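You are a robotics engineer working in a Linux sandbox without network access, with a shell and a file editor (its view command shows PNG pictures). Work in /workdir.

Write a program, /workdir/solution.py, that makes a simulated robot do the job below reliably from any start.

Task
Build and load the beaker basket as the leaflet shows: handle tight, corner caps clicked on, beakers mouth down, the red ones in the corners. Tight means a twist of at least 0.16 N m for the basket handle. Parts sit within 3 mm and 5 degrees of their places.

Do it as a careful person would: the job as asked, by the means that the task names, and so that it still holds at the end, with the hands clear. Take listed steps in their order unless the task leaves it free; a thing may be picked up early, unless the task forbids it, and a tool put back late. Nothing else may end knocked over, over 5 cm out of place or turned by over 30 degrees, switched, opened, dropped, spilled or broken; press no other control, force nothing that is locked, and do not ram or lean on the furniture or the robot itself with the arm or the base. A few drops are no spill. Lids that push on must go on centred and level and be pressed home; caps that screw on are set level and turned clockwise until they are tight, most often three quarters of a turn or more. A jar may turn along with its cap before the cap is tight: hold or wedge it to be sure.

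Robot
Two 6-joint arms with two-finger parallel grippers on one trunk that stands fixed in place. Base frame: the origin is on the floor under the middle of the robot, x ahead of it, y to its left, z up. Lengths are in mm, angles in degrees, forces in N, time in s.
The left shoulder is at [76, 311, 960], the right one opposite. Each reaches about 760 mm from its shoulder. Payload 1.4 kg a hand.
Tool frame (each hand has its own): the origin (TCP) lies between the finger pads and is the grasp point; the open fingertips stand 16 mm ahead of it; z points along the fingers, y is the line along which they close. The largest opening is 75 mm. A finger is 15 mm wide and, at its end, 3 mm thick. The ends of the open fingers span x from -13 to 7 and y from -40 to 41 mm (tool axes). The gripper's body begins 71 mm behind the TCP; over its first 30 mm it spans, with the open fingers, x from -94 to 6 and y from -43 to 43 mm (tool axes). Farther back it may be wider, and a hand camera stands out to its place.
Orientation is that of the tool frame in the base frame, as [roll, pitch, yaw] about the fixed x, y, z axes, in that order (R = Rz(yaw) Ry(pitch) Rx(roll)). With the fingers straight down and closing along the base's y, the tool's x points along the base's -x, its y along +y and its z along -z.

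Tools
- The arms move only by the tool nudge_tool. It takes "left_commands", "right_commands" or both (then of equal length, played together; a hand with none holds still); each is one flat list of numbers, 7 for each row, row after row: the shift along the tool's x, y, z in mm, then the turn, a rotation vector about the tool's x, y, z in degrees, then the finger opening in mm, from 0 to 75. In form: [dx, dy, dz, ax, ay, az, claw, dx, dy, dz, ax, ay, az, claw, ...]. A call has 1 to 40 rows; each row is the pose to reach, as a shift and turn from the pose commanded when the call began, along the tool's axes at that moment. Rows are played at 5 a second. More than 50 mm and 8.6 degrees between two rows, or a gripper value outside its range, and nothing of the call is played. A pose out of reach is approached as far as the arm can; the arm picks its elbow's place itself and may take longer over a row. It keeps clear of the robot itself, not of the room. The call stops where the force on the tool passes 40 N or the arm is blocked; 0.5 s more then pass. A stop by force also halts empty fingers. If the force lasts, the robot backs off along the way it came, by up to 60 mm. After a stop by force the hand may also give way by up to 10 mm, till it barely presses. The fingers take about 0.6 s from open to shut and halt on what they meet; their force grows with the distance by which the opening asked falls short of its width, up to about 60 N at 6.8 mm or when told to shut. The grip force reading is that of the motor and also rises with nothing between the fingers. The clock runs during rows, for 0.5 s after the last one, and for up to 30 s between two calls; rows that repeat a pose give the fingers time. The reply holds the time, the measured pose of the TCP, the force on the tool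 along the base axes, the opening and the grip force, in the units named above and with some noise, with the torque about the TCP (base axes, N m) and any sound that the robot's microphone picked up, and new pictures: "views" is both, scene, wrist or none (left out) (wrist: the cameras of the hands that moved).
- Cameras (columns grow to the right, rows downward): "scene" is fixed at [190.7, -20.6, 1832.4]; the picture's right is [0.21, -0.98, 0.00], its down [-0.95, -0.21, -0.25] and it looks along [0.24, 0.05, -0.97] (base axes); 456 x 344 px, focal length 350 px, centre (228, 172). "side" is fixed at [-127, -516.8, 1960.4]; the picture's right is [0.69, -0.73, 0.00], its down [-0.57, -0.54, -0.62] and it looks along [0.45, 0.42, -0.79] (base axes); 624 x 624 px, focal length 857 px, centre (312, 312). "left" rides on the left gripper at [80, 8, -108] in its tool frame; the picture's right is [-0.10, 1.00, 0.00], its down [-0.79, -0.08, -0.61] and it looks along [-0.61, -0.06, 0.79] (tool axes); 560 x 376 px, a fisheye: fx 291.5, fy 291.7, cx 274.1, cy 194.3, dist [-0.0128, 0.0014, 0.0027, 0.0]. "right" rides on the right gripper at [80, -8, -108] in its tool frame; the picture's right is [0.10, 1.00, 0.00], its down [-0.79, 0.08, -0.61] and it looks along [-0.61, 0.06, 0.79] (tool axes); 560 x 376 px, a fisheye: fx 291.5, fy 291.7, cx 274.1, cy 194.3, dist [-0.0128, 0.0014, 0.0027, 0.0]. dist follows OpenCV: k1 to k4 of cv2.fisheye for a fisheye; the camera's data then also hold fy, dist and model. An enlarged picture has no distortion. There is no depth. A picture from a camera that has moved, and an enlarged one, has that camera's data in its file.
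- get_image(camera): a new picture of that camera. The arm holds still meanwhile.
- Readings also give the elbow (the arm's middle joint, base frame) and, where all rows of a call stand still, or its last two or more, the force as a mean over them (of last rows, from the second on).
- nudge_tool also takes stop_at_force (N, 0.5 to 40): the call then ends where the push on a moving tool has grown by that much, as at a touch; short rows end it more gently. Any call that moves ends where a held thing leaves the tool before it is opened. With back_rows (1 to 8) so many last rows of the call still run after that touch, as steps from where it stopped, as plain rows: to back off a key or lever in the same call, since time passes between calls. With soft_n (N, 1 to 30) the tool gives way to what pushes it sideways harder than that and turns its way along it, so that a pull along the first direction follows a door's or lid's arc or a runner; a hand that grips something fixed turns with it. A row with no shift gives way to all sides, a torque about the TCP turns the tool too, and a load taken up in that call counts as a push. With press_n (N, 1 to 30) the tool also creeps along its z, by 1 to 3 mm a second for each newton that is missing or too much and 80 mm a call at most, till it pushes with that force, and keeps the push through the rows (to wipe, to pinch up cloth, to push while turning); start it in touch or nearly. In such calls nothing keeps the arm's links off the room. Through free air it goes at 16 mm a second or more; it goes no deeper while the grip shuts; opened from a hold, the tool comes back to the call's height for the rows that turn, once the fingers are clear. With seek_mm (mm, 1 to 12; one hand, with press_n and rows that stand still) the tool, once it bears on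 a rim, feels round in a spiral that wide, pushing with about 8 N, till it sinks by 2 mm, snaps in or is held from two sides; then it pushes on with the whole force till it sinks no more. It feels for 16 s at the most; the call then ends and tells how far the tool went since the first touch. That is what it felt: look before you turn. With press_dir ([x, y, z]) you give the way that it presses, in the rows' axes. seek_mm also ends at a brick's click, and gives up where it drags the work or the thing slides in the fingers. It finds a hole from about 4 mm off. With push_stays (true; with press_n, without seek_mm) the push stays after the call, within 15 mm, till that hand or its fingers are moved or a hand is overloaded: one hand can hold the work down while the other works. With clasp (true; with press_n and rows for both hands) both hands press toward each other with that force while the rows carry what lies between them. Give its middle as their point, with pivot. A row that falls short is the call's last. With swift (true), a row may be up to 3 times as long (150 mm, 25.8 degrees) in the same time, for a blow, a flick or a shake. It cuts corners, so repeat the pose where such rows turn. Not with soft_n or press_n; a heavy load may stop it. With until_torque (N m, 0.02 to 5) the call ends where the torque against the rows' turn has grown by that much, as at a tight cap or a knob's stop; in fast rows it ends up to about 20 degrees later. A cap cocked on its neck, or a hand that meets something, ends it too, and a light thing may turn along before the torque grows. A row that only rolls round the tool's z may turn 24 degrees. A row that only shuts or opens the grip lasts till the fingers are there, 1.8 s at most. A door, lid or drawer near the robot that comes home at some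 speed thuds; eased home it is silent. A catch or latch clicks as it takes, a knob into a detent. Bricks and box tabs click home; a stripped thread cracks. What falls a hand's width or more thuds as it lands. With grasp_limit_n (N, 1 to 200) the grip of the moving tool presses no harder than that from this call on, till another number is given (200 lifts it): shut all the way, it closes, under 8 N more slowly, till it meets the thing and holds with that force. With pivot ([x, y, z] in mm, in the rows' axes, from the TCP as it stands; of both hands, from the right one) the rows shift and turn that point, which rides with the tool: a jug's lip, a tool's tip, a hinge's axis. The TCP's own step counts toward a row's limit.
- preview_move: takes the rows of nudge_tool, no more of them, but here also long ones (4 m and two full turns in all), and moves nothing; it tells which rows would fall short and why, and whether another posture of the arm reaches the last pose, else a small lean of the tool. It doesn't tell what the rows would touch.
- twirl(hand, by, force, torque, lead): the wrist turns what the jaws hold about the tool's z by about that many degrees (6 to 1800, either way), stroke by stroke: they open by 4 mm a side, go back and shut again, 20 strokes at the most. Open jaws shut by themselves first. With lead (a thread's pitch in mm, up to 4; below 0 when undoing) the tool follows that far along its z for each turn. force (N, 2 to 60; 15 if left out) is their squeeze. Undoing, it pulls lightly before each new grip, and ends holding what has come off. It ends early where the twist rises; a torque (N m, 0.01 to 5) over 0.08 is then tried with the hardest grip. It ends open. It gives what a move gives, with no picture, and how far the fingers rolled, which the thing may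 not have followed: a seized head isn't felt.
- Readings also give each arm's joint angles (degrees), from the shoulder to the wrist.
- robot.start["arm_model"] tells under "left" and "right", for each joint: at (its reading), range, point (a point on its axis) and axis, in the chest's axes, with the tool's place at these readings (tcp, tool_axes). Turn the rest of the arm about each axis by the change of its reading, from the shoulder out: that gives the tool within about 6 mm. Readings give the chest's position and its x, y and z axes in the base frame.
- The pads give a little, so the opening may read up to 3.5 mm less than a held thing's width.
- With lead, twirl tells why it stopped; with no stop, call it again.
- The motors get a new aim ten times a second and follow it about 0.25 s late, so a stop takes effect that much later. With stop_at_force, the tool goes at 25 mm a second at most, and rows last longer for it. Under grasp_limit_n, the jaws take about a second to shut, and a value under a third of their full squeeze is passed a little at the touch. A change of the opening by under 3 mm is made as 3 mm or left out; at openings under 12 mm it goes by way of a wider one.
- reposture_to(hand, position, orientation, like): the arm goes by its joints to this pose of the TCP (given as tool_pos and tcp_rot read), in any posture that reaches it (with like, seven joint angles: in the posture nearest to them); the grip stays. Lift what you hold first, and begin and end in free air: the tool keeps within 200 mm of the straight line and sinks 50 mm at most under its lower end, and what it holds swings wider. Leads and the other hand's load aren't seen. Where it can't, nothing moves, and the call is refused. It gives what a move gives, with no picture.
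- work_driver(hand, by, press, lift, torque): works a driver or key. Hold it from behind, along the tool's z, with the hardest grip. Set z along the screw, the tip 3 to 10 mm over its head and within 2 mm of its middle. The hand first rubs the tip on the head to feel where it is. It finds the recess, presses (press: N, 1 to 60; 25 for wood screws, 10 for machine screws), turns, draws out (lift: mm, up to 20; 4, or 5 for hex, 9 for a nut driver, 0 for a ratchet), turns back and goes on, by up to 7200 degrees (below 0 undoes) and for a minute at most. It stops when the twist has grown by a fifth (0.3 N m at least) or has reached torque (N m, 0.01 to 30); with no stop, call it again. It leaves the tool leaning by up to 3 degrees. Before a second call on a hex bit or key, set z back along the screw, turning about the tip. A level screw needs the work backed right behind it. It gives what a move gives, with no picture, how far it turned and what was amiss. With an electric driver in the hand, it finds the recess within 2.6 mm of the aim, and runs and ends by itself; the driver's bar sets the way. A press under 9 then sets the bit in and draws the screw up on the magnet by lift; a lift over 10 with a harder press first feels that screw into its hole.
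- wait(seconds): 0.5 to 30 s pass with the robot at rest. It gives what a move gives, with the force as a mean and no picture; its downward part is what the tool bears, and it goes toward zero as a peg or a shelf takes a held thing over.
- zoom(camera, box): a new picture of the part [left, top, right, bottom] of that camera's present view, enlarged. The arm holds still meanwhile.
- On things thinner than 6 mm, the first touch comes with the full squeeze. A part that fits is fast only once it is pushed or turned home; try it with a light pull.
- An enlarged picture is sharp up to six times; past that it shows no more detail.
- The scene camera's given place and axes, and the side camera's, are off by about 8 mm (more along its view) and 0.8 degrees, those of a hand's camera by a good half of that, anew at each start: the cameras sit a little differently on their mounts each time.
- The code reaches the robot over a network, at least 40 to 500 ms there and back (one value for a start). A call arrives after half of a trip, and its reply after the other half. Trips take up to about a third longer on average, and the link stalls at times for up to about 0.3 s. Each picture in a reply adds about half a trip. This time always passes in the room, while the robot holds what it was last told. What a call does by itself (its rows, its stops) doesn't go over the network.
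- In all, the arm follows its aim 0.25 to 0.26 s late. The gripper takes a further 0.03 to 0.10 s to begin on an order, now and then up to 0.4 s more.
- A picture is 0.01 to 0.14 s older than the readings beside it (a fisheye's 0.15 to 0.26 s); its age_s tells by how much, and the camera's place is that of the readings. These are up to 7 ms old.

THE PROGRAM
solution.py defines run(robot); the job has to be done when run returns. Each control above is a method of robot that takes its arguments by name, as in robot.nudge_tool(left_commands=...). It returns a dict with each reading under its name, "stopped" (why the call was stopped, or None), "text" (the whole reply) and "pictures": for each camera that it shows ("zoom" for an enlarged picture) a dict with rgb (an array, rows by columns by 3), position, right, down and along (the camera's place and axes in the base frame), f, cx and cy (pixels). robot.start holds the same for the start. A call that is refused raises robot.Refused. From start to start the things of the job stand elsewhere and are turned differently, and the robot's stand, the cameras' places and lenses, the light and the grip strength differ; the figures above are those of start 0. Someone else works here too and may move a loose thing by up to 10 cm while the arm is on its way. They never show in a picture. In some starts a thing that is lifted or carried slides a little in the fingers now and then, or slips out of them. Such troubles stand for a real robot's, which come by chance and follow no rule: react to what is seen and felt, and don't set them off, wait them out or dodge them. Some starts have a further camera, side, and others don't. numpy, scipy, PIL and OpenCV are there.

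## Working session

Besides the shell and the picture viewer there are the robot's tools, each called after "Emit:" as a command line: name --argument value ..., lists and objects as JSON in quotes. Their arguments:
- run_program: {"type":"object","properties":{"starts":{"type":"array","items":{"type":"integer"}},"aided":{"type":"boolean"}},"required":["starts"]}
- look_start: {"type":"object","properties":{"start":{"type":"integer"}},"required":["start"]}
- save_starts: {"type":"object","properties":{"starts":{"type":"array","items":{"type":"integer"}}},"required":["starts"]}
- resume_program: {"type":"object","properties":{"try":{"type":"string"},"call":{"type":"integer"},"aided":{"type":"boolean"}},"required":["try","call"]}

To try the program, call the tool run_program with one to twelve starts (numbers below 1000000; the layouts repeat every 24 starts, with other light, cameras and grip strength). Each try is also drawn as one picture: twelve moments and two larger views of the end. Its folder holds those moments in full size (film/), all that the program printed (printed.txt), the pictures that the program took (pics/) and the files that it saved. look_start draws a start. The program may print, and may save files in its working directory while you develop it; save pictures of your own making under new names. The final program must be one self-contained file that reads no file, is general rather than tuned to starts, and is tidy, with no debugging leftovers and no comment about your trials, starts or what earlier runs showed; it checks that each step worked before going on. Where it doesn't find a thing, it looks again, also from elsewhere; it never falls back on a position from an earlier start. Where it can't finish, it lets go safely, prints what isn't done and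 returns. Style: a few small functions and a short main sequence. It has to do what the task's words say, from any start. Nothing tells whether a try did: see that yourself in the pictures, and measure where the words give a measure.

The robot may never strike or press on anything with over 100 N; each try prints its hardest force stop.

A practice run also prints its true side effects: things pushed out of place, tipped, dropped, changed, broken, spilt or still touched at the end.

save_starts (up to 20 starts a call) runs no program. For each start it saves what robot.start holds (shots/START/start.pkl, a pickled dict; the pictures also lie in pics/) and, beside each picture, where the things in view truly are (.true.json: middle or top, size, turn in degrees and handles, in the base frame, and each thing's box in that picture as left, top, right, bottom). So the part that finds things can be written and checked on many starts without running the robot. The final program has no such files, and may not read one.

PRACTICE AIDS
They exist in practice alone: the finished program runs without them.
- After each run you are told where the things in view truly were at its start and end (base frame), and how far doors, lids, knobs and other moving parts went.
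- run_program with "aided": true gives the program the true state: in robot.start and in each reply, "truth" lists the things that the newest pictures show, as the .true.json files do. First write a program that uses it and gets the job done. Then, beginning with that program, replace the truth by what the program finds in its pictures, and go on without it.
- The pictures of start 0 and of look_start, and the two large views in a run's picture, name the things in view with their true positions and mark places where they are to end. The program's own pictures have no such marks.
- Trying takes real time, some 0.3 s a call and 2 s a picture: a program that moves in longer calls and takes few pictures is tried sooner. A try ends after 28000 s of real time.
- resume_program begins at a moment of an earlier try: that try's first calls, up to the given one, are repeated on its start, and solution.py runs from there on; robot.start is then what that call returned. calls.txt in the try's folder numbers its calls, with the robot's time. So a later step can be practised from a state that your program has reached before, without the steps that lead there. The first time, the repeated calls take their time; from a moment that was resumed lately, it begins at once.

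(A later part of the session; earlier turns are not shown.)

```bash
cd /workdir; ls; wc -l solution.py; tail -30 solution.py; ls runs | tail -5
```

```text
__pycache__
dev
pics
runs
shots
solution.py
src
src_023
src_030
start0
tmp
1817 solution.py
    STATE.setdefault('ck', f'ck{n}.pkl')
def restore(robot, run, n):
    d = pickle.load(open(f'/workdir/runs/{run}/ck{n}.pkl', 'rb')); c = Cell.__new__(Cell); robot.start = d['start'] if isinstance(d['start'], dict) else pickle.load(open(f'/workdir/runs/{run}/' + d['start'], 'rb'))['start']; STATE['calls'] = n; STATE['step'] = d['step']
    c.robot, c.arms, c.basket = robot, [], tload(d['basket']); c.__dict__.update(d['rest']); c.__dict__.update({k: list(map(tload, v)) for k, v in d['lists'].items()})
    for a, h in zip(d['arms'], d['held']):
        A = Arm.__new__(Arm); A.__dict__.update(dict(drags=[], balks=[]) | a); A.robot = robot; A.held = h and (h[0], tload(h[1])); c.arms.append(A)
    return c
@wrap(Cell, 'follow_basket')
def _(old, s):
    T = s.basket.pose; STATE['shares'] = []; r = old(s); sh = STATE['shares']
    if s.basket.pose is not T or len(sh) > 1: P('  BASKET', offset(s.basket.pose, np.eye(4), np.zeros(3))[[0, 1, 5]], 'share %.2f %.2f' % (sh[0], max(sh)), len(sh))
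    return r
@wrap(None, 'fill')
def _(old, c, place):
    checkpoint(c, c.places.index(place)); old(c, place)
@wrap(None, 'tighten')
def _(old, c, h):
    checkpoint(c, 'tighten'); old(c, h)
def true_near(c, thing):
    t = truth()
    if not t: return
    if 'B' not in STATE: STATE['B'] = np.r_[np.round((inv(c.arms[0].stand(c.arms[0].model))[:2, 3] + c.arms[0].foot[:2] - (45, 40)) / 50) * 50 + (45, 40), 742]
    x = min(t, key=lambda x: norm(x['centre'] - STATE['B'] - thing.centre)); P('  TRUE', x['name'], x['centre'] - STATE['B'], 'yaw', x['yaw'], 'tilt', x['tilt'])
@wrap(None, 'release')
def _(old, c, move):
    thing = move.thing
    try: old(c, move)
    finally:
        if 'truth' in c.robot.start: true_near(c, thing)
def main(robot): job(robot)
029_start46
030_start34
030_start36
030_start41
030_start43
```

Emit:
run_program --starts '[48,49,50,56,58,60,62,63,65,67,68,70]'

```text
start 48: the program ran to its end; ended at 1342 s after 864 calls; force stops 0; side effects: none; picture: runs/031_start48/film.png
truly, at the start (base frame, mm): divider middle [560.0, -112.0, 772.0], turned 0.0 degrees; divider middle [565.0, -135.0, 772.0], turned 0.0 degrees; divider middle [560.0, -184.0, 772.0], turned 0.0 degrees; divider middle [560.0, -220.0, 772.0], turned 0.0 degrees; juice beaker middle [352.0, 212.0, 778.0], turned 92.0 degrees; juice beaker middle [381.0, 286.0, 778.0], turned 64.0 degrees; juice beaker middle [442.0, 205.0, 778.0], turned 89.0 degrees; juice beaker middle [475.0, 317.0, 778.0], turned 94.0 degrees; juice beaker middle [554.0, 223.0, 778.0], turned 85.0 degrees; juice beaker middle [551.0, 296.0, 778.0], turned 74.0 degrees; juice beaker middle [630.0, 217.0, 778.0], turned 91.0 degrees; juice beaker middle [660.0, 318.0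, 778.0], turned 67.0 degrees; basket handle middle [421.0, -138.0, 757.0], turned -106.0 degrees; corner cap middle [344.0, -27.0, 751.0], turned -106.0 degrees; corner cap middle [325.0, -73.0, 751.0], turned 58.0 degrees; corner cap middle [355.0, 29.0, 751.0], turned 86.0 degrees
truly, at the end (base frame, mm): divider middle [492.0, 9.0, 774.0], turned 0.0 degrees; divider middle [492.0, 70.0, 774.0], turned 0.0 degrees; divider middle [462.0, 39.0, 774.0], turned 89.0 degrees; divider middle [523.0, 40.0, 774.0], turned 90.0 degrees; juice beaker middle [554.0, -22.0, 784.0], turned 80.0 degrees; juice beaker middle [493.0, 101.0, 784.0], turned 15.0 degrees; juice beaker middle [431.0, -22.0, 784.0], turned 60.0 degrees; juice beaker middle [556.0, 39.0, 784.0], turned 64.0 degrees; juice beaker middle [492.0, -22.0, 784.0], turned 45.0 degrees; juice beaker middle [555.0, 101.0, 784.0], turned 23.0 degrees; juice beaker middle [429.0, 40.0, 784.0], turned 54.0 degrees; juice beaker middle [429.0, 103.0, 784.0], turned 28.0 degrees; basket handle middle [492.0, 40.0, 805.0], turned -134.0 degrees; corner cap middle [593.0, 140.0, 802.0], turned -66.0 degrees; corner cap middle [393.0, 140.0, 802.0], turned 97.0 degrees; corner cap middle [592.0, -60.0, 802.0], turned 45.0 degrees
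1342 The basket is built and loaded.

start 49: the program ran to its end; ended at 1387 s after 896 calls; force stops 0; side effects: none; picture: runs/031_start49/film.png
truly, at the start (base frame, mm): divider middle [560.0, -112.0, 772.0], turned 0.0 degrees; divider middle [560.0, -148.0, 772.0], turned 0.0 degrees; divider middle [560.0, -184.0, 772.0], turned 0.0 degrees; divider middle [560.0, -220.0, 772.0], turned 0.0 degrees; juice beaker middle [346.0, 198.0, 778.0], turned 104.0 degrees; juice beaker middle [386.0, 317.0, 778.0], turned 106.0 degrees; juice beaker middle [476.0, 212.0, 778.0], turned 101.0 degrees; juice beaker middle [476.0, 303.0, 778.0], turned 99.0 degrees; juice beaker middle [560.0, 222.0, 778.0], turned 88.0 degrees; juice beaker middle [545.0, 292.0, 778.0], turned 90.0 degrees; juice beaker middle [647.0, 198.0, 778.0], turned 82.0 degrees; juice beaker middle [672.0, 306.0, 778.0], turned 105.0 degrees; basket handle middle [346.0, 17.0, 757.0], turned -47.0 degrees; corner cap middle [321.0, -75.0, 751.0], turned -103.0 degrees; corner cap middle [428.0, -117.0, 751.0], turned 170.0 degrees; corner cap middle [445.0, -249.0, 751.0], turned -101.0 degrees
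truly, at the end (base frame, mm): divider middle [495.0, 6.0, 774.0], turned 0.0 degrees; divider middle [495.0, 68.0, 774.0], turned 0.0 degrees; divider middle [463.0, 38.0, 774.0], turned 90.0 degrees; divider middle [525.0, 38.0, 774.0], turned 90.0 degrees; juice beaker middle [433.0, -26.0, 784.0], turned 95.0 degrees; juice beaker middle [494.0, 99.0, 784.0], turned 68.0 degrees; juice beaker middle [556.0, 100.0, 784.0], turned 62.0 degrees; juice beaker middle [494.0, -25.0, 784.0], turned 49.0 degrees; juice beaker middle [555.0, 38.0, 784.0], turned 69.0 degrees; juice beaker middle [557.0, -25.0, 784.0], turned 49.0 degrees; juice beaker middle [432.0, 36.0, 784.0], turned 52.0 degrees; juice beaker middle [433.0, 99.0, 784.0], turned 73.0 degrees; basket handle middle [494.0, 37.0, 805.0], turned -144.0 degrees; corner cap middle [394.0, 137.0, 802.0], turned -63.0 degrees; corner cap middle [595.0, -62.0, 802.0], turned 161.0 degrees; corner cap middle [395.0, -63.0, 802.0], turned -80.0 degrees
874 Trying again: the red beaker is not seen in the hand
1387 The basket is built and loaded.

start 50: the program ran to its end; ended at 1189 s after 819 calls; force stops 0; side effects: none; picture: runs/031_start50/film.png
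truly, at the start (base frame, mm): divider middle [555.0, -161.0, 772.0], turned 0.0 degrees; divider middle [560.0, -198.0, 772.0], turned 0.0 degrees; divider middle [560.0, -234.0, 772.0], turned 0.0 degrees; divider middle [560.0, -270.0, 772.0], turned 0.0 degrees; juice beaker middle [385.0, 171.0, 778.0], turned 91.0 degrees; juice beaker middle [380.0, 274.0, 778.0], turned 52.0 degrees; juice beaker middle [454.0, 178.0, 778.0], turned 91.0 degrees; juice beaker middle [467.0, 275.0, 778.0], turned 77.0 degrees; juice beaker middle [530.0, 151.0, 778.0], turned 96.0 degrees; juice beaker middle [554.0, 237.0, 778.0], turned 82.0 degrees; juice beaker middle [620.0, 160.0, 778.0], turned 82.0 degrees; juice beaker middle [635.0, 272.0, 778.0], turned 102.0 degrees; basket handle middle [363.0, -213.0, 757.0], turned -177.0 degrees; corner cap middle [341.0, -95.0, 751.0], turned 34.0 degrees; corner cap middle [440.0, -301.0, 751.0], turned -157.0 degrees; corner cap middle [322.0, 74.0, 751.0], turned -160.0 degrees
truly, at the end (base frame, mm): divider middle [488.0, -40.0, 774.0], turned -1.0 degrees; divider middle [489.0, 22.0, 774.0], turned -1.0 degrees; divider middle [457.0, -9.0, 774.0], turned 89.0 degrees; divider middle [518.0, -10.0, 774.0], turned 89.0 degrees; juice beaker middle [549.0, -71.0, 784.0], turned 91.0 degrees; juice beaker middle [490.0, 53.0, 784.0], turned 13.0 degrees; juice beaker middle [425.0, -70.0, 784.0], turned 71.0 degrees; juice beaker middle [550.0, -11.0, 784.0], turned 46.0 degrees; juice beaker middle [488.0, -72.0, 784.0], turned 55.0 degrees; juice beaker middle [551.0, 53.0, 784.0], turned 43.0 degrees; juice beaker middle [426.0, -8.0, 784.0], turned 42.0 degrees; juice beaker middle [427.0, 54.0, 784.0],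 turned 55.0 degrees; basket handle middle [488.0, -9.0, 805.0], turned -158.0 degrees; corner cap middle [589.0, 90.0, 802.0], turned 74.0 degrees; corner cap middle [586.0, -110.0, 802.0], turned -138.0 degrees; corner cap middle [389.0, 93.0, 802.0], turned -139.0 degrees
1189 The basket is built and loaded.

start 56: the program ran to its end; ended at 1241 s after 855 calls; force stops 0; side effects: none; picture: runs/031_start56/film.png
truly, at the start (base frame, mm): divider middle [505.0, -91.0, 768.0], turned 2.0 degrees; divider middle [510.0, -148.0, 772.0], turned 0.0 degrees; divider middle [510.0, -184.0, 772.0], turned 0.0 degrees; divider middle [510.0, -220.0, 772.0], turned 0.0 degrees; juice beaker middle [325.0, 214.0, 778.0], turned 93.0 degrees; juice beaker middle [315.0, 318.0, 778.0], turned 104.0 degrees; juice beaker middle [395.0, 221.0, 778.0], turned 101.0 degrees; juice beaker middle [397.0, 337.0, 778.0], turned 93.0 degrees; juice beaker middle [506.0, 204.0, 778.0], turned 93.0 degrees; juice beaker middle [473.0, 317.0, 778.0], turned 93.0 degrees; juice beaker middle [576.0, 221.0, 778.0], turned 88.0 degrees; juice beaker middle [596.0, 326.0, 778.0], turned 91.0 degrees; basket handle middle [298.0, -202.0, 757.0], turned 50.0 degrees; corner cap middle [285.0, 4.0, 751.0], turned -88.0 degrees; corner cap middle [379.0, -110.0, 751.0], turned -102.0 degrees; corner cap middle [527.0, -262.0, 751.0], turned 59.0 degrees
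truly, at the end (base frame, mm): divider middle [446.0, 72.0, 774.0], turned -1.0 degrees; divider middle [445.0, 10.0, 774.0], turned -1.0 degrees; divider middle [415.0, 42.0, 774.0], turned 89.0 degrees; divider middle [477.0, 41.0, 774.0], turned 89.0 degrees; juice beaker middle [383.0, -20.0, 784.0], turned 63.0 degrees; juice beaker middle [447.0, 104.0, 784.0], turned 145.0 degrees; juice beaker middle [510.0, 103.0, 784.0], turned 69.0 degrees; juice beaker middle [509.0, 40.0, 784.0], turned 43.0 degrees; juice beaker middle [445.0, -20.0, 784.0], turned 53.0 degrees; juice beaker middle [507.0, -22.0, 784.0], turned 44.0 degrees; juice beaker middle [382.0, 42.0, 784.0], turned 50.0 degrees; juice beaker middle [384.0, 106.0, 784.0], turned 42.0 degrees; basket handle middle [446.0, 42.0, 805.0], turned -52.0 degrees; corner cap middle [548.0, 140.0, 802.0], turned -38.0 degrees; corner cap middle [544.0, -60.0, 802.0], turned -113.0 degrees; corner cap middle [348.0, 143.0, 802.0], turned 77.0 degrees
1241 The basket is built and loaded.

start 58: the program ran to its end; ended at 1722 s after 992 calls; force stops 0; side effects: none; picture: runs/031_start58/film.png
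truly, at the start (base frame, mm): divider middle [560.0, -112.0, 772.0], turned 0.0 degrees; divider middle [560.0, -148.0, 772.0], turned 0.0 degrees; divider middle [560.0, -184.0, 772.0], turned 0.0 degrees; divider middle [560.0, -220.0, 772.0], turned 0.0 degrees; juice beaker middle [380.0, 204.0, 778.0], turned 65.0 degrees; juice beaker middle [369.0, 333.0, 778.0], turned 103.0 degrees; juice beaker middle [474.0, 205.0, 778.0], turned 91.0 degrees; juice beaker middle [450.0, 290.0, 778.0], turned 94.0 degrees; juice beaker middle [555.0, 222.0, 778.0], turned 90.0 degrees; juice beaker middle [534.0, 298.0, 778.0], turned 78.0 degrees; juice beaker middle [626.0, 208.0, 778.0], turned 92.0 degrees; juice beaker middle [619.0, 330.0, 778.0], turned 103.0 degrees; basket handle middle [411.0, -158.0, 757.0], turned -113.0 degrees; corner cap middle [357.0, 86.0, 751.0], turned 16.0 degrees; corner cap middle [330.0, -84.0, 751.0], turned -55.0 degrees; corner cap middle [448.0, -252.0, 751.0], turned -33.0 degrees
truly, at the end (base frame, mm): divider middle [488.0, 13.0, 774.0], turned -1.0 degrees; divider middle [488.0, 75.0, 774.0], turned -1.0 degrees; divider middle [457.0, 44.0, 774.0], turned 89.0 degrees; divider middle [518.0, 43.0, 774.0], turned 90.0 degrees; juice beaker middle [548.0, -20.0, 784.0], turned 55.0 degrees; juice beaker middle [490.0, 107.0, 784.0], turned 133.0 degrees; juice beaker middle [549.0, 105.0, 784.0], turned 52.0 degrees; juice beaker middle [486.0, -17.0, 784.0], turned 65.0 degrees; juice beaker middle [550.0, 44.0, 784.0], turned 71.0 degrees; juice beaker middle [426.0, -18.0, 784.0], turned 38.0 degrees; juice beaker middle [426.0, 45.0, 784.0], turned 55.0 degrees; juice beaker middle [428.0, 107.0, 784.0],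 turned 54.0 degrees; basket handle middle [488.0, 44.0, 805.0], turned -166.0 degrees; corner cap middle [387.0, -55.0, 802.0], turned -25.0 degrees; corner cap middle [589.0, 143.0, 802.0], turned -15.0 degrees; corner cap middle [587.0, -57.0, 802.0], turned -25.0 degrees
412 Setback: the handle is not where it was
1721 The basket is built and loaded.

start 60: the program ran to its end; ended at 1706 s after 1044 calls; force stops 0; side effects: none; picture: runs/031_start60/film.png
truly, at the start (base frame, mm): divider middle [533.0, -192.0, 768.0], turned 0.0 degrees; divider middle [566.0, -226.0, 772.0], turned -2.0 degrees; divider middle [560.0, -284.0, 772.0], turned 0.0 degrees; divider middle [560.0, -320.0, 772.0], turned 0.0 degrees; juice beaker middle [356.0, 121.0, 778.0], turned 101.0 degrees; juice beaker middle [385.0, 230.0, 778.0], turned 103.0 degrees; juice beaker middle [439.0, 114.0, 778.0], turned 56.0 degrees; juice beaker middle [468.0, 199.0, 778.0], turned 95.0 degrees; juice beaker middle [536.0, 100.0, 778.0], turned 98.0 degrees; juice beaker middle [544.0, 209.0, 778.0], turned 92.0 degrees; juice beaker middle [624.0, 107.0, 778.0], turned 93.0 degrees; juice beaker middle [640.0, 236.0, 778.0], turned 114.0 degrees; basket handle middle [311.0, -11.0, 752.0], turned 112.0 degrees; corner cap middle [436.0, -301.0, 751.0], turned -151.0 degrees; corner cap middle [422.0, -241.0, 751.0], turned -77.0 degrees; corner cap middle [328.0, -84.0, 751.0], turned 47.0 degrees
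truly, at the end (base frame, mm): divider middle [494.0, -91.0, 774.0], turned 0.0 degrees; divider middle [493.0, -29.0, 774.0], turned 1.0 degrees; divider middle [524.0, -60.0, 774.0], turned 90.0 degrees; divider middle [462.0, -61.0, 774.0], turned 90.0 degrees; juice beaker middle [556.0, -121.0, 784.0], turned 91.0 degrees; juice beaker middle [494.0, -122.0, 784.0], turned 93.0 degrees; juice beaker middle [431.0, -123.0, 784.0], turned 46.0 degrees; juice beaker middle [492.0, 2.0, 784.0], turned 74.0 degrees; juice beaker middle [555.0, -60.0, 784.0], turned 98.0 degrees; juice beaker middle [554.0, 4.0, 784.0], turned 57.0 degrees; juice beaker middle [430.0, -60.0, 784.0], turned 73.0 degrees; juice beaker middle [430.0, 3.0, 784.0], turned 82.0 degrees; basket handle middle [493.0, -60.0, 805.0], turned -170.0 degrees; corner cap middle [594.0, -159.0, 802.0], turned -131.0 degrees; corner cap middle [394.0, -161.0, 802.0], turned -56.0 degrees; corner cap middle [393.0, 39.0, 802.0], turned 77.0 degrees
193 Setback: stopped in row 6 (right hand): the held thing left the tool; the comma
1706 The basket is built and loaded.

start 62: the program ran to its end; ended at 1205 s after 805 calls; force stops 0; side effects: none; picture: runs/031_start62/film.png
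truly, at the start (base frame, mm): divider middle [565.0, -132.0, 767.0], turned -4.0 degrees; divider middle [566.0, -181.0, 772.0], turned 3.0 degrees; divider middle [560.0, -234.0, 772.0], turned 0.0 degrees; divider middle [560.0, -270.0, 772.0], turned 0.0 degrees; juice beaker middle [378.0, 149.0, 778.0], turned 87.0 degrees; juice beaker middle [348.0, 279.0, 778.0], turned 107.0 degrees; juice beaker middle [474.0, 172.0, 778.0], turned 95.0 degrees; juice beaker middle [462.0, 257.0, 778.0], turned 71.0 degrees; juice beaker middle [542.0, 163.0, 778.0], turned 87.0 degrees; juice beaker middle [550.0, 236.0, 778.0], turned 71.0 degrees; juice beaker middle [611.0, 155.0, 778.0], turned 87.0 degrees; juice beaker middle [675.0, 271.0, 778.0], turned 70.0 degrees; basket handle middle [418.0, -273.0, 757.0], turned 126.0 degrees; corner cap middle [402.0, -179.0, 751.0], turned 43.0 degrees; corner cap middle [341.0, -266.0, 751.0], turned -108.0 degrees; corner cap middle [326.0, -89.0, 751.0], turned -74.0 degrees
truly, at the end (base frame, mm): divider middle [496.0, -38.0, 774.0], turned 0.0 degrees; divider middle [496.0, 24.0, 774.0], turned 0.0 degrees; divider middle [526.0, -8.0, 774.0], turned 90.0 degrees; divider middle [465.0, -7.0, 774.0], turned 90.0 degrees; juice beaker middle [557.0, -69.0, 784.0], turned 76.0 degrees; juice beaker middle [496.0, 54.0, 784.0], turned 65.0 degrees; juice beaker middle [433.0, -69.0, 784.0], turned 74.0 degrees; juice beaker middle [497.0, -70.0, 784.0], turned 20.0 degrees; juice beaker middle [560.0, -8.0, 784.0], turned 78.0 degrees; juice beaker middle [559.0, 55.0, 784.0], turned 29.0 degrees; juice beaker middle [434.0, -7.0, 784.0], turned 57.0 degrees; juice beaker middle [435.0, 56.0, 784.0], turned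 20.0 degrees; basket handle middle [496.0, -7.0, 805.0], turned -152.0 degrees; corner cap middle [595.0, -107.0, 802.0], turned 43.0 degrees; corner cap middle [396.0, 94.0, 802.0], turned -78.0 degrees; corner cap middle [395.0, -106.0, 802.0], turned -93.0 degrees
1205 The basket is built and loaded.

start 63: the program ran to its end; ended at 1515 s after 826 calls; force stops 0; side effects: none; picture: runs/031_start63/film.png
truly, at the start (base frame, mm): divider middle [521.0, -193.0, 768.0], turned 0.0 degrees; divider middle [497.0, -245.0, 772.0], turned 6.0 degrees; divider middle [510.0, -284.0, 772.0], turned 0.0 degrees; divider middle [510.0, -320.0, 772.0], turned 1.0 degrees; juice beaker middle [317.0, 107.0, 778.0], turned 59.0 degrees; juice beaker middle [408.0, 262.0, 778.0], turned 94.0 degrees; juice beaker middle [414.0, 116.0, 778.0], turned 94.0 degrees; juice beaker middle [412.0, 193.0, 778.0], turned 92.0 degrees; juice beaker middle [482.0, 100.0, 778.0], turned 88.0 degrees; juice beaker middle [492.0, 192.0, 778.0], turned 88.0 degrees; juice beaker middle [570.0, 114.0, 778.0], turned 105.0 degrees; juice beaker middle [581.0, 184.0, 778.0], turned 89.0 degrees; basket handle middle [383.0, -321.0, 756.0], turned -61.0 degrees; corner cap middle [293.0, -331.0, 751.0], turned -152.0 degrees; corner cap middle [275.0, -87.0, 751.0], turned 28.0 degrees; corner cap middle [343.0, -217.0, 751.0], turned -131.0 degrees
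truly, at the end (base frame, mm): divider middle [444.0, -89.0, 774.0], turned -1.0 degrees; divider middle [445.0, -27.0, 774.0], turned -1.0 degrees; divider middle [414.0, -58.0, 774.0], turned 89.0 degrees; divider middle [475.0, -59.0, 774.0], turned 89.0 degrees; juice beaker middle [507.0, -120.0, 784.0], turned 49.0 degrees; juice beaker middle [446.0, 4.0, 784.0], turned 64.0 degrees; juice beaker middle [507.0, 4.0, 784.0], turned 84.0 degrees; juice beaker middle [443.0, -119.0, 784.0], turned 70.0 degrees; juice beaker middle [508.0, -58.0, 784.0], turned 78.0 degrees; juice beaker middle [383.0, -120.0, 784.0], turned 57.0 degrees; juice beaker middle [382.0, -58.0, 784.0], turned 57.0 degrees; juice beaker middle [385.0, 5.0, 784.0], turned 39.0 degrees; basket handle middle [445.0, -58.0, 805.0], turned -80.0 degrees; corner cap middle [344.0, -157.0, 802.0], turned -102.0 degrees; corner cap middle [546.0, 41.0, 802.0], turned 77.0 degrees; corner cap middle [544.0, -159.0, 802.0], turned -142.0 degrees
1115 Setback: stopped in row 7 (left hand): the held thing left the tool; the comman
1515 The basket is built and loaded.

start 65: the program ran to its end; ended at 1423 s after 851 calls; force stops 0; side effects: none; picture: runs/031_start65/film.png
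truly, at the start (base frame, mm): divider middle [549.0, -80.0, 767.0], turned -5.0 degrees; divider middle [572.0, -128.0, 772.0], turned -4.0 degrees; divider middle [560.0, -184.0, 772.0], turned 0.0 degrees; divider middle [560.0, -220.0, 772.0], turned 0.0 degrees; juice beaker middle [342.0, 202.0, 778.0], turned 99.0 degrees; juice beaker middle [390.0, 302.0, 778.0], turned 100.0 degrees; juice beaker middle [458.0, 218.0, 778.0], turned 108.0 degrees; juice beaker middle [470.0, 331.0, 778.0], turned 67.0 degrees; juice beaker middle [551.0, 208.0, 778.0], turned 84.0 degrees; juice beaker middle [545.0, 292.0, 778.0], turned 90.0 degrees; juice beaker middle [650.0, 224.0, 778.0], turned 88.0 degrees; juice beaker middle [630.0, 306.0, 778.0], turned 76.0 degrees; basket handle middle [385.0, -146.0, 757.0], turned 91.0 degrees; corner cap middle [321.0, -163.0, 751.0], turned 138.0 degrees; corner cap middle [319.0, -20.0, 751.0], turned 76.0 degrees; corner cap middle [365.0, -242.0, 751.0], turned 120.0 degrees
truly, at the end (base frame, mm): divider middle [495.0, 11.0, 774.0], turned 0.0 degrees; divider middle [496.0, 74.0, 774.0], turned -1.0 degrees; divider middle [465.0, 43.0, 774.0], turned 89.0 degrees; divider middle [527.0, 42.0, 774.0], turned 90.0 degrees; juice beaker middle [556.0, -20.0, 784.0], turned 68.0 degrees; juice beaker middle [495.0, 105.0, 784.0], turned 51.0 degrees; juice beaker middle [433.0, -19.0, 784.0], turned 78.0 degrees; juice beaker middle [495.0, -20.0, 784.0], turned 7.0 degrees; juice beaker middle [557.0, 43.0, 784.0], turned 64.0 degrees; juice beaker middle [558.0, 104.0, 784.0], turned 40.0 degrees; juice beaker middle [433.0, 42.0, 784.0], turned 48.0 degrees; juice beaker middle [433.0, 106.0, 784.0], turned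 24.0 degrees; basket handle middle [496.0, 43.0, 805.0], turned -147.0 degrees; corner cap middle [596.0, 142.0, 802.0], turned -172.0 degrees; corner cap middle [396.0, 143.0, 802.0], turned 116.0 degrees; corner cap middle [395.0, -57.0, 802.0], turned 149.0 degrees
1423 The basket is built and loaded.

start 67: the program ran to its end; ended at 1450 s after 791 calls; force stops 0; side effects: none; picture: runs/031_start67/film.png
truly, at the start (base frame, mm): divider middle [533.0, -182.0, 766.0], turned -3.0 degrees; divider middle [560.0, -248.0, 772.0], turned 0.0 degrees; divider middle [560.0, -284.0, 772.0], turned 0.0 degrees; divider middle [560.0, -320.0, 772.0], turned 0.0 degrees; juice beaker middle [333.0, 71.0, 778.0], turned 83.0 degrees; juice beaker middle [376.0, 222.0, 778.0], turned 53.0 degrees; juice beaker middle [415.0, 92.0, 778.0], turned 87.0 degrees; juice beaker middle [459.0, 173.0, 778.0], turned 70.0 degrees; juice beaker middle [548.0, 111.0, 778.0], turned 70.0 degrees; juice beaker middle [532.0, 223.0, 778.0], turned 88.0 degrees; juice beaker middle [641.0, 124.0, 778.0], turned 86.0 degrees; juice beaker middle [633.0, 229.0, 778.0], turned 91.0 degrees; basket handle middle [305.0, -305.0, 751.0], turned 120.0 degrees; corner cap middle [341.0, -99.0, 751.0], turned -28.0 degrees; corner cap middle [325.0, -161.0, 751.0], turned -170.0 degrees; corner cap middle [351.0, 2.0, 751.0], turned 124.0 degrees
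truly, at the end (base frame, mm): divider middle [492.0, -91.0, 774.0], turned 0.0 degrees; divider middle [492.0, -29.0, 774.0], turned 0.0 degrees; divider middle [461.0, -61.0, 774.0], turned 90.0 degrees; divider middle [523.0, -61.0, 774.0], turned 90.0 degrees; juice beaker middle [553.0, 4.0, 784.0], turned 54.0 degrees; juice beaker middle [556.0, -58.0, 784.0], turned -28.0 degrees; juice beaker middle [554.0, -122.0, 784.0], turned 86.0 degrees; juice beaker middle [493.0, -123.0, 784.0], turned 60.0 degrees; juice beaker middle [492.0, 2.0, 784.0], turned 50.0 degrees; juice beaker middle [430.0, -122.0, 784.0], turned 58.0 degrees; juice beaker middle [429.0, -59.0, 784.0], turned 68.0 degrees; juice beaker middle [430.0, 2.0, 784.0], turned 62.0 degrees; basket handle middle [492.0, -60.0, 805.0], turned -165.0 degrees; corner cap middle [591.0, 41.0, 802.0], turned 2.0 degrees; corner cap middle [393.0, -161.0, 802.0], turned 151.0 degrees; corner cap middle [593.0, -159.0, 802.0], turned 85.0 degrees
1450 The basket is built and loaded.

start 68: the program ran to its end; ended at 1279 s after 799 calls; force stops 0; side effects: none; picture: runs/031_start68/film.png
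truly, at the start (base frame, mm): divider middle [568.0, -157.0, 772.0], turned -7.0 degrees; divider middle [565.0, -205.0, 772.0], turned -6.0 degrees; divider middle [560.0, -234.0, 772.0], turned 0.0 degrees; divider middle [560.0, -270.0, 772.0], turned 0.0 degrees; juice beaker middle [392.0, 142.0, 778.0], turned 88.0 degrees; juice beaker middle [358.0, 277.0, 778.0], turned 94.0 degrees; juice beaker middle [465.0, 153.0, 778.0], turned 97.0 degrees; juice beaker middle [433.0, 270.0, 778.0], turned 67.0 degrees; juice beaker middle [554.0, 173.0, 778.0], turned 93.0 degrees; juice beaker middle [537.0, 247.0, 778.0], turned 106.0 degrees; juice beaker middle [645.0, 151.0, 778.0], turned 96.0 degrees; juice beaker middle [634.0, 268.0, 778.0], turned 80.0 degrees; basket handle middle [339.0, -261.0, 757.0], turned -52.0 degrees; corner cap middle [333.0, -143.0, 751.0], turned 147.0 degrees; corner cap middle [343.0, 26.0, 751.0], turned 32.0 degrees; corner cap middle [382.0, -147.0, 751.0], turned -163.0 degrees
truly, at the end (base frame, mm): divider middle [492.0, 19.0, 774.0], turned 0.0 degrees; divider middle [492.0, -43.0, 774.0], turned 0.0 degrees; divider middle [522.0, -13.0, 774.0], turned 90.0 degrees; divider middle [461.0, -13.0, 774.0], turned 90.0 degrees; juice beaker middle [554.0, -74.0, 784.0], turned 88.0 degrees; juice beaker middle [491.0, -76.0, 784.0], turned 74.0 degrees; juice beaker middle [430.0, -73.0, 784.0], turned 75.0 degrees; juice beaker middle [491.0, 50.0, 784.0], turned 17.0 degrees; juice beaker middle [554.0, -13.0, 784.0], turned 83.0 degrees; juice beaker middle [553.0, 51.0, 784.0], turned 66.0 degrees; juice beaker middle [429.0, -12.0, 784.0], turned 56.0 degrees; juice beaker middle [430.0, 51.0, 784.0],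 turned 39.0 degrees; basket handle middle [492.0, -12.0, 805.0], turned -144.0 degrees; corner cap middle [592.0, 88.0, 802.0], turned -163.0 degrees; corner cap middle [592.0, -112.0, 802.0], turned -7.0 degrees; corner cap middle [392.0, 88.0, 802.0], turned 177.0 degrees
1279 The basket is built and loaded.

start 70: the program ran to its end; ended at 1303 s after 814 calls; force stops 0; side effects: none; picture: runs/031_start70/film.png
truly, at the start (base frame, mm): divider middle [560.0, -162.0, 772.0], turned 0.0 degrees; divider middle [534.0, -186.0, 772.0], turned 0.0 degrees; divider middle [560.0, -234.0, 772.0], turned 0.0 degrees; divider middle [560.0, -270.0, 772.0], turned 0.0 degrees; juice beaker middle [349.0, 173.0, 778.0], turned 98.0 degrees; juice beaker middle [478.0, 310.0, 778.0], turned 92.0 degrees; juice beaker middle [457.0, 155.0, 778.0], turned 92.0 degrees; juice beaker middle [378.0, 253.0, 778.0], turned 86.0 degrees; juice beaker middle [550.0, 166.0, 778.0], turned 92.0 degrees; juice beaker middle [547.0, 252.0, 778.0], turned 90.0 degrees; juice beaker middle [650.0, 146.0, 778.0], turned 89.0 degrees; juice beaker middle [639.0, 265.0, 778.0], turned 74.0 degrees; basket handle middle [302.0, -19.0, 751.0], turned 145.0 degrees; corner cap middle [324.0, -178.0, 751.0], turned -128.0 degrees; corner cap middle [401.0, -268.0, 751.0], turned -38.0 degrees; corner cap middle [337.0, 84.0, 751.0], turned -117.0 degrees
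truly, at the end (base frame, mm): divider middle [481.0, -51.0, 774.0], turned -4.0 degrees; divider middle [485.0, 11.0, 774.0], turned -4.0 degrees; divider middle [452.0, -18.0, 774.0], turned 86.0 degrees; divider middle [514.0, -22.0, 774.0], turned 86.0 degrees; juice beaker middle [540.0, -87.0, 784.0], turned 77.0 degrees; juice beaker middle [488.0, 42.0, 784.0], turned 42.0 degrees; juice beaker middle [417.0, -78.0, 784.0], turned 62.0 degrees; juice beaker middle [478.0, -83.0, 784.0], turned 66.0 degrees; juice beaker middle [544.0, -25.0, 784.0], turned 85.0 degrees; juice beaker middle [550.0, 38.0, 784.0], turned 41.0 degrees; juice beaker middle [419.0, -15.0, 784.0], turned 51.0 degrees; juice beaker middle [424.0, 47.0, 784.0], turned 23.0 degrees; basket handle middle [483.0, -20.0, 805.0], turned 157.0 degrees; corner cap middle [590.0, 73.0, 802.0], turned -78.0 degrees; corner cap middle [576.0, -127.0, 802.0], turned -28.0 degrees; corner cap middle [376.0, -112.0, 802.0], turned -166.0 degrees
1303 The basket is built and loaded.
```

```bash
cd /workdir; ls runs/031_start48; for s in 48 49 50 56 58 60 62 63 65 67 68 70; do echo "== $s"; grep -E "STROKE|PRINT|OFF" runs/031_start$s/out.txt | cut -c1-170 | tail -8; done
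```

```text
calls.txt
ck124.pkl
ck160.pkl
ck193.pkl
ck229.pkl
ck401.pkl
ck430.pkl
ck463.pkl
ck498.pkl
ck52.pkl
ck530.pkl
ck565.pkl
ck601.pkl
ck633.pkl
ck665.pkl
ck697.pkl
ck726.pkl
ck757.pkl
ck791.pkl
ck828.pkl
ck91.pkl
film
film.png
log.pkl
out.txt
pics
printed.txt
solution.py
views.pkl
== 48
 504.3   STROKE [5 7 7 8 5 7 6 7 6 4 5] Fz [ 8  9  9 10  9  9 10  9 10  9 10]
 537.7   STROKE [ 7  6 10  3  9  7  5  5  5  6  8] Fz [ 8  9  9  9  8  9 10 10  9  9 11]
 566.0   STROKE [ 7  5  7  8  8 10  9  6  5  5  8] Fz [ 7  9  8  8  9 10 10 10 10  9  9]
 594.3   STROKE [8 8 7 5 6 6 8 9 5 7 6] Fz [ 9  9  9  9  9  9 10  9 10  9 10]
 617.0   STROKE [ 0  4  5 13 23 25 30 34] Fz [ 8  9  7  9  9  9 10 15]
1221.0   OFF blue [ 1.45 -2.81  0.69] tilt 0.3
1283.0   OFF blue [-0.83 -2.75  0.53] tilt 0.5
1342.4 PRINT The basket is built and loaded.
== 49
 563.0   STROKE [ 6  6  8  7  2  6  4  7  7  8 11  6] Fz [ 8  9  9  7  8  9  8 10  9  9  8  9]
 592.6   STROKE [ 4  7  6  6  4  3  7  8  9  5 18 17] Fz [ 8  8  9  7  8  9 10  9  9  9  9 10]
 612.9   STROKE [17 22 26 26 35] Fz [8 8 8 8 9]
 874.1 PRINT Trying again: the red beaker is not seen in the hand
1030.5   OFF blue [ 2.44 -2.33  0.09] tilt 0.5
1078.5   OFF blue [ 2.06 -1.29  0.21] tilt 0.5
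1316.4   OFF red [-2.41  1.42  0.01] tilt 0.2
1387.4 PRINT The basket is built and loaded.
== 50
 431.7   STROKE [3 6 8 9 6 4 8 8 7 5] Fz [ 9  8  8  8  9 10 10 10 10 10]
 455.3   STROKE [ 5  5  7  3  5  3  5  5 10  8] Fz [ 8  9  8  8  9 10 10 10 10 10]
 483.8   STROKE [ 6  5  6 10  6  4  5  4  5  5] Fz [ 8  9  8  8  8 10 10 10  9  9]
 507.6   STROKE [ 5 10  4  4  7  7  9  6  5  4] Fz [ 8  8  8  9 10 10 11 11 10  9]
 532.5   STROKE [5 7 3 8 5 8 5 4 3 5] Fz [ 8  9  9  9  8 10 11 10 10 10]
 558.8   STROKE [ 5  6  4  6  8  3  4  2 17 20 21 23 29] Fz [ 8  8  8  9 10 11 10 11  9 10 10  9  9]
 574.6   STROKE [29 32] Fz [8 9]
1188.7 PRINT The basket is built and loaded.
== 56
 401.4   STROKE [4 0 6 7 8 5 6 6 6 3 4 6] Fz [ 9 11 12 10  9  9  8  8 10  8  8  8]
 432.2   STROKE [7 6 6 6 4 6 6 5 8 5 6 6] Fz [ 7  9  9 10  8  8  8  9  8  8  9 10]
 458.2   STROKE [3 0 7 5 6 7 7 4 3 8 4 9] Fz [ 9 10  9  9  9  8 10  8 10  8 10 10]
 485.6   STROKE [7 4 3 2 2 3 4 4 4 2 6 4] Fz [ 9 10  9 10 10  9 10  9  6  8  9  9]
 513.1   STROKE [5 3 5 8 3 2 2 6 7 6 5 7] Fz [ 9  9 11 10  9  8 10  7  9  8 10  8]
 539.5   STROKE [ 5  6  5  8  3  7 19 25 28 34] Fz [ 8  8 10  8 15  9  8  8 10  8]
 851.5   OFF red [ 2.04 -0.36  0.61] tilt 0.4
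1241.3 PRINT The basket is built and loaded.
== 58
 787.2   STROKE [6 6 6 5 6 8 6 5 6 3 4 3] Fz [ 8 10  8  9 10  9 10 10 10  9  9  9]
 819.0   STROKE [ 5  6  3  5  6  6  7  7  4  3 12 10] Fz [ 8  9  9  9  9 10 11 11  9 10  9 11]
 838.3   STROKE [21 29 33] Fz [ 9 10 10]
1182.0   OFF blue [ 1.62 -1.38  0.64] tilt 0.3
1432.6   OFF red [ 1.95 -1.01  0.74] tilt 0.4
1611.2   OFF blue [ 3.29 -1.85  0.23] tilt 0.3
1657.2   OFF blue [-2.83 -0.    0.14] tilt 0.6
1721.4 PRINT The basket is built and loaded.
== 60
 744.2   STROKE [24 27 28 29 30 64] Fz [8 9 8 8 9 8]
1080.0   OFF blue [ 2.65 -1.79  0.47] tilt 0.7
1445.8   OFF blue [ 1.47 -2.39  0.5 ] tilt 0.3
1501.3   OFF blue [-0.41 -2.78  0.52] tilt 0.7
1556.7   OFF red [ 2.31 -2.46  0.3 ] tilt 0.7
1593.5   OFF red [2.3  0.13 0.06] tilt 0.4
1644.0   OFF blue [ 0.66 -2.64  0.54] tilt 0.3
1705.9 PRINT The basket is built and loaded.
== 62
 445.0   STROKE [ 7  5  5  3  6  8  5 -1  6  4] Fz [ 7  8  9  9  7 10  9 11 10 10]
 471.2   STROKE [ 7  3  7  6  7  3  5 11  5  5] Fz [ 7  8  9  9  8  9 10  9 11 10]
 495.9   STROKE [6 8 9 6 8 6 6 6 7 7] Fz [ 7  8  8  9 10 10 11 10 10  9]
 523.3   STROKE [10  5  9  4  6  8  6  6  9  8] Fz [ 7  8  9  9  5  9 11 10 10 10]
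 547.7   STROKE [ 8  5  7  8 12  7  5  8  4  6] Fz [ 7  8  9  8  7  9 10 11  9 10]
 572.3   STROKE [ 7  3  9  7  7  9  6  4 10 25] Fz [ 8  9  9  8  8 10 11 10 10  9]
 588.5   STROKE [29 34] Fz [7 9]
1205.3 PRINT The basket is built and loaded.
== 63
 544.2   STROKE [ 5  6  6  2  8  6  6 11  5  6  6  8] Fz [ 7 11  9  9  9  8  8  8  9  7  9  9]
 576.4   STROKE [4 5 4 8 5 5 8 6 6 6 6 4] Fz [ 8  9 10  9  8  6  8  7  8  8  8  9]
 608.6   STROKE [7 1 7 4 5 7 6 2 4 3 4 4] Fz [ 9  9 10  9  9  7 10  8  5 10  8  9]
 642.8   STROKE [4 6 4 4 4 6 7 7 5 4 2 8] Fz [ 7  9 10  9  8  9  9  8  8  8  8  9]
 676.6   STROKE [ 8  4  8  7  6  5  3 11  6  5 18 13] Fz [ 8 10 10  9  8  8  8  9  7  9  8  8]
 701.4   STROKE [15 18 22 27 30 33] Fz [ 7  8  8  9  8 10]
1115.2 PRINT Setback: stopped in row 7 (left hand): the held thing left the tool; the commanded pose is now the measured one
1514.8 PRINT The basket is built and loaded.
== 65
 580.5   STROKE [3 6 9 7 3 5 6 6 8 5 9 3] Fz [ 7  8  8  8  8 10 10 10 10 10 10  9]
 610.1   STROKE [5 6 9 9 9 8 4 5 8 5 5 7] Fz [ 8  8  8  8  8 10 10  9 10  9  9  9]
 641.4   STROKE [6 5 8 5 4 9 9 4 6 5 7 7] Fz [ 7  8  7  8  8 10 11 10  8  9 10  9]
 672.7   STROKE [5 7 4 4 8 5 6 8 6 5 6 3] Fz [ 7  8  7  8  7 10  9 10  9 10 10  8]
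 703.7   STROKE [ 6  6  7  7  7  7  6  6  4  4  7 10] Fz [ 8  8  7  8  8 10 11 10 10 10 10  9]
 739.8   STROKE [ 3  5  5  5  7  5  8  6  7  8 16 16] Fz [ 8  8  8  8  8  9 10 11 10 10 10 10]
 761.1   STROKE [14 20 23 27 32] Fz [7 8 8 8 8]
1423.1 PRINT The basket is built and loaded.
== 67
 522.9   STROKE [9 6 3 6 1 6 6 7 8 7 6 8] Fz [ 9  8  8  8  8  8 10  9  9  9 10  9]
 555.4   STROKE [3 7 7 5 7 5 7 6 5 9 6 6] Fz [ 8  8  8  8  8 10 10  9 10 10 10  9]
 587.7   STROKE [0 6 7 6 6 5 7 5 4 5 6 4] Fz [ 8  8  7  8  8  9  9 12 10 10  9 12]
 620.0   STROKE [1 8 6 7 6 8 7 9 3 9 7 4] Fz [ 8  7  9  8  6  9 10  9 10  9 10 10]
 652.2   STROKE [7 2 4 5 8 7 8 7 4 8 7 4] Fz [ 8  8  6  9  7 10  9 10 10 10 11  9]
 684.4   STROKE [ 5 10  6  7  7  7  5  6  7  5 15 18] Fz [ 8  7  8  8  4  7 10 10  9  9  8  8]
 708.6   STROKE [17 23 23 29 29 30 34] Fz [ 8 10  8  8 10  8  8]
1450.0 PRINT The basket is built and loaded.
== 68
 464.7   STROKE [3 4 2 9 7 8 6 8 6 6] Fz [ 8  8  9  8  8  9 10  9  9  9]
 492.1   STROKE [3 6 6 3 9 9 6 6 1 5] Fz [ 8  8  8  8  9 10 10 10  9  9]
 517.7   STROKE [5 6 6 6 9 3 4 5 4 2] Fz [ 7  9  8  8  5  9 10 10 10 10]
 545.0   STROKE [3 4 4 6 7 7 5 5 0 4] Fz [ 8  9  8  8 11  9 10 10 11 10]
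 570.7   STROKE [5 5 6 8 6 3 6 4 6 5] Fz [ 7  9  9  8  9 10 10 10 10 10]
 596.0   STROKE [9 4 5 5 4 5 9 6 1 4] Fz [ 8  9  8  9  8 10 10  9 10 10]
 618.5   STROKE [ 4  2  9 10 25 29 30 34] Fz [ 9  8  9  8 15 11  9 10]
1279.1 PRINT The basket is built and loaded.
== 70
 475.9   STROKE [8 7 5 4 3 4 4 9 6 6 9] Fz [ 8  7  8  8  8  9 10 10 10  9 10]
 503.9   STROKE [ 5  2  7  8  8  8 10  7  8 12  4] Fz [ 8  8  7  7  8 10 10 10 10  9  9]
 532.0   STROKE [12  4  8  6  8  5  5  5 11  7  8] Fz [ 8  8  8  8  8 10 11 11 10 10 11]
 562.0   STROKE [7 6 3 4 8 8 7 7 4 7 5] Fz [ 8  8  9  9  8 11 11 11 11 11 10]
 591.9   STROKE [ 7  9 10  7  7  8  5  7  7  8  6] Fz [ 8  7  8  7  7  8 10 10 10  9  9]
 618.2   STROKE [5 4 4 7 7 7 5 6 5 5 2] Fz [ 7  8  8  8  8  8 10 10  9  9 10]
 644.1   STROKE [ 2  8  4  7 21 20 25 26 29 34] Fz [ 6  8  8  8  8 11 15 14 11 11]
1302.9 PRINT The basket is built and loaded.
```

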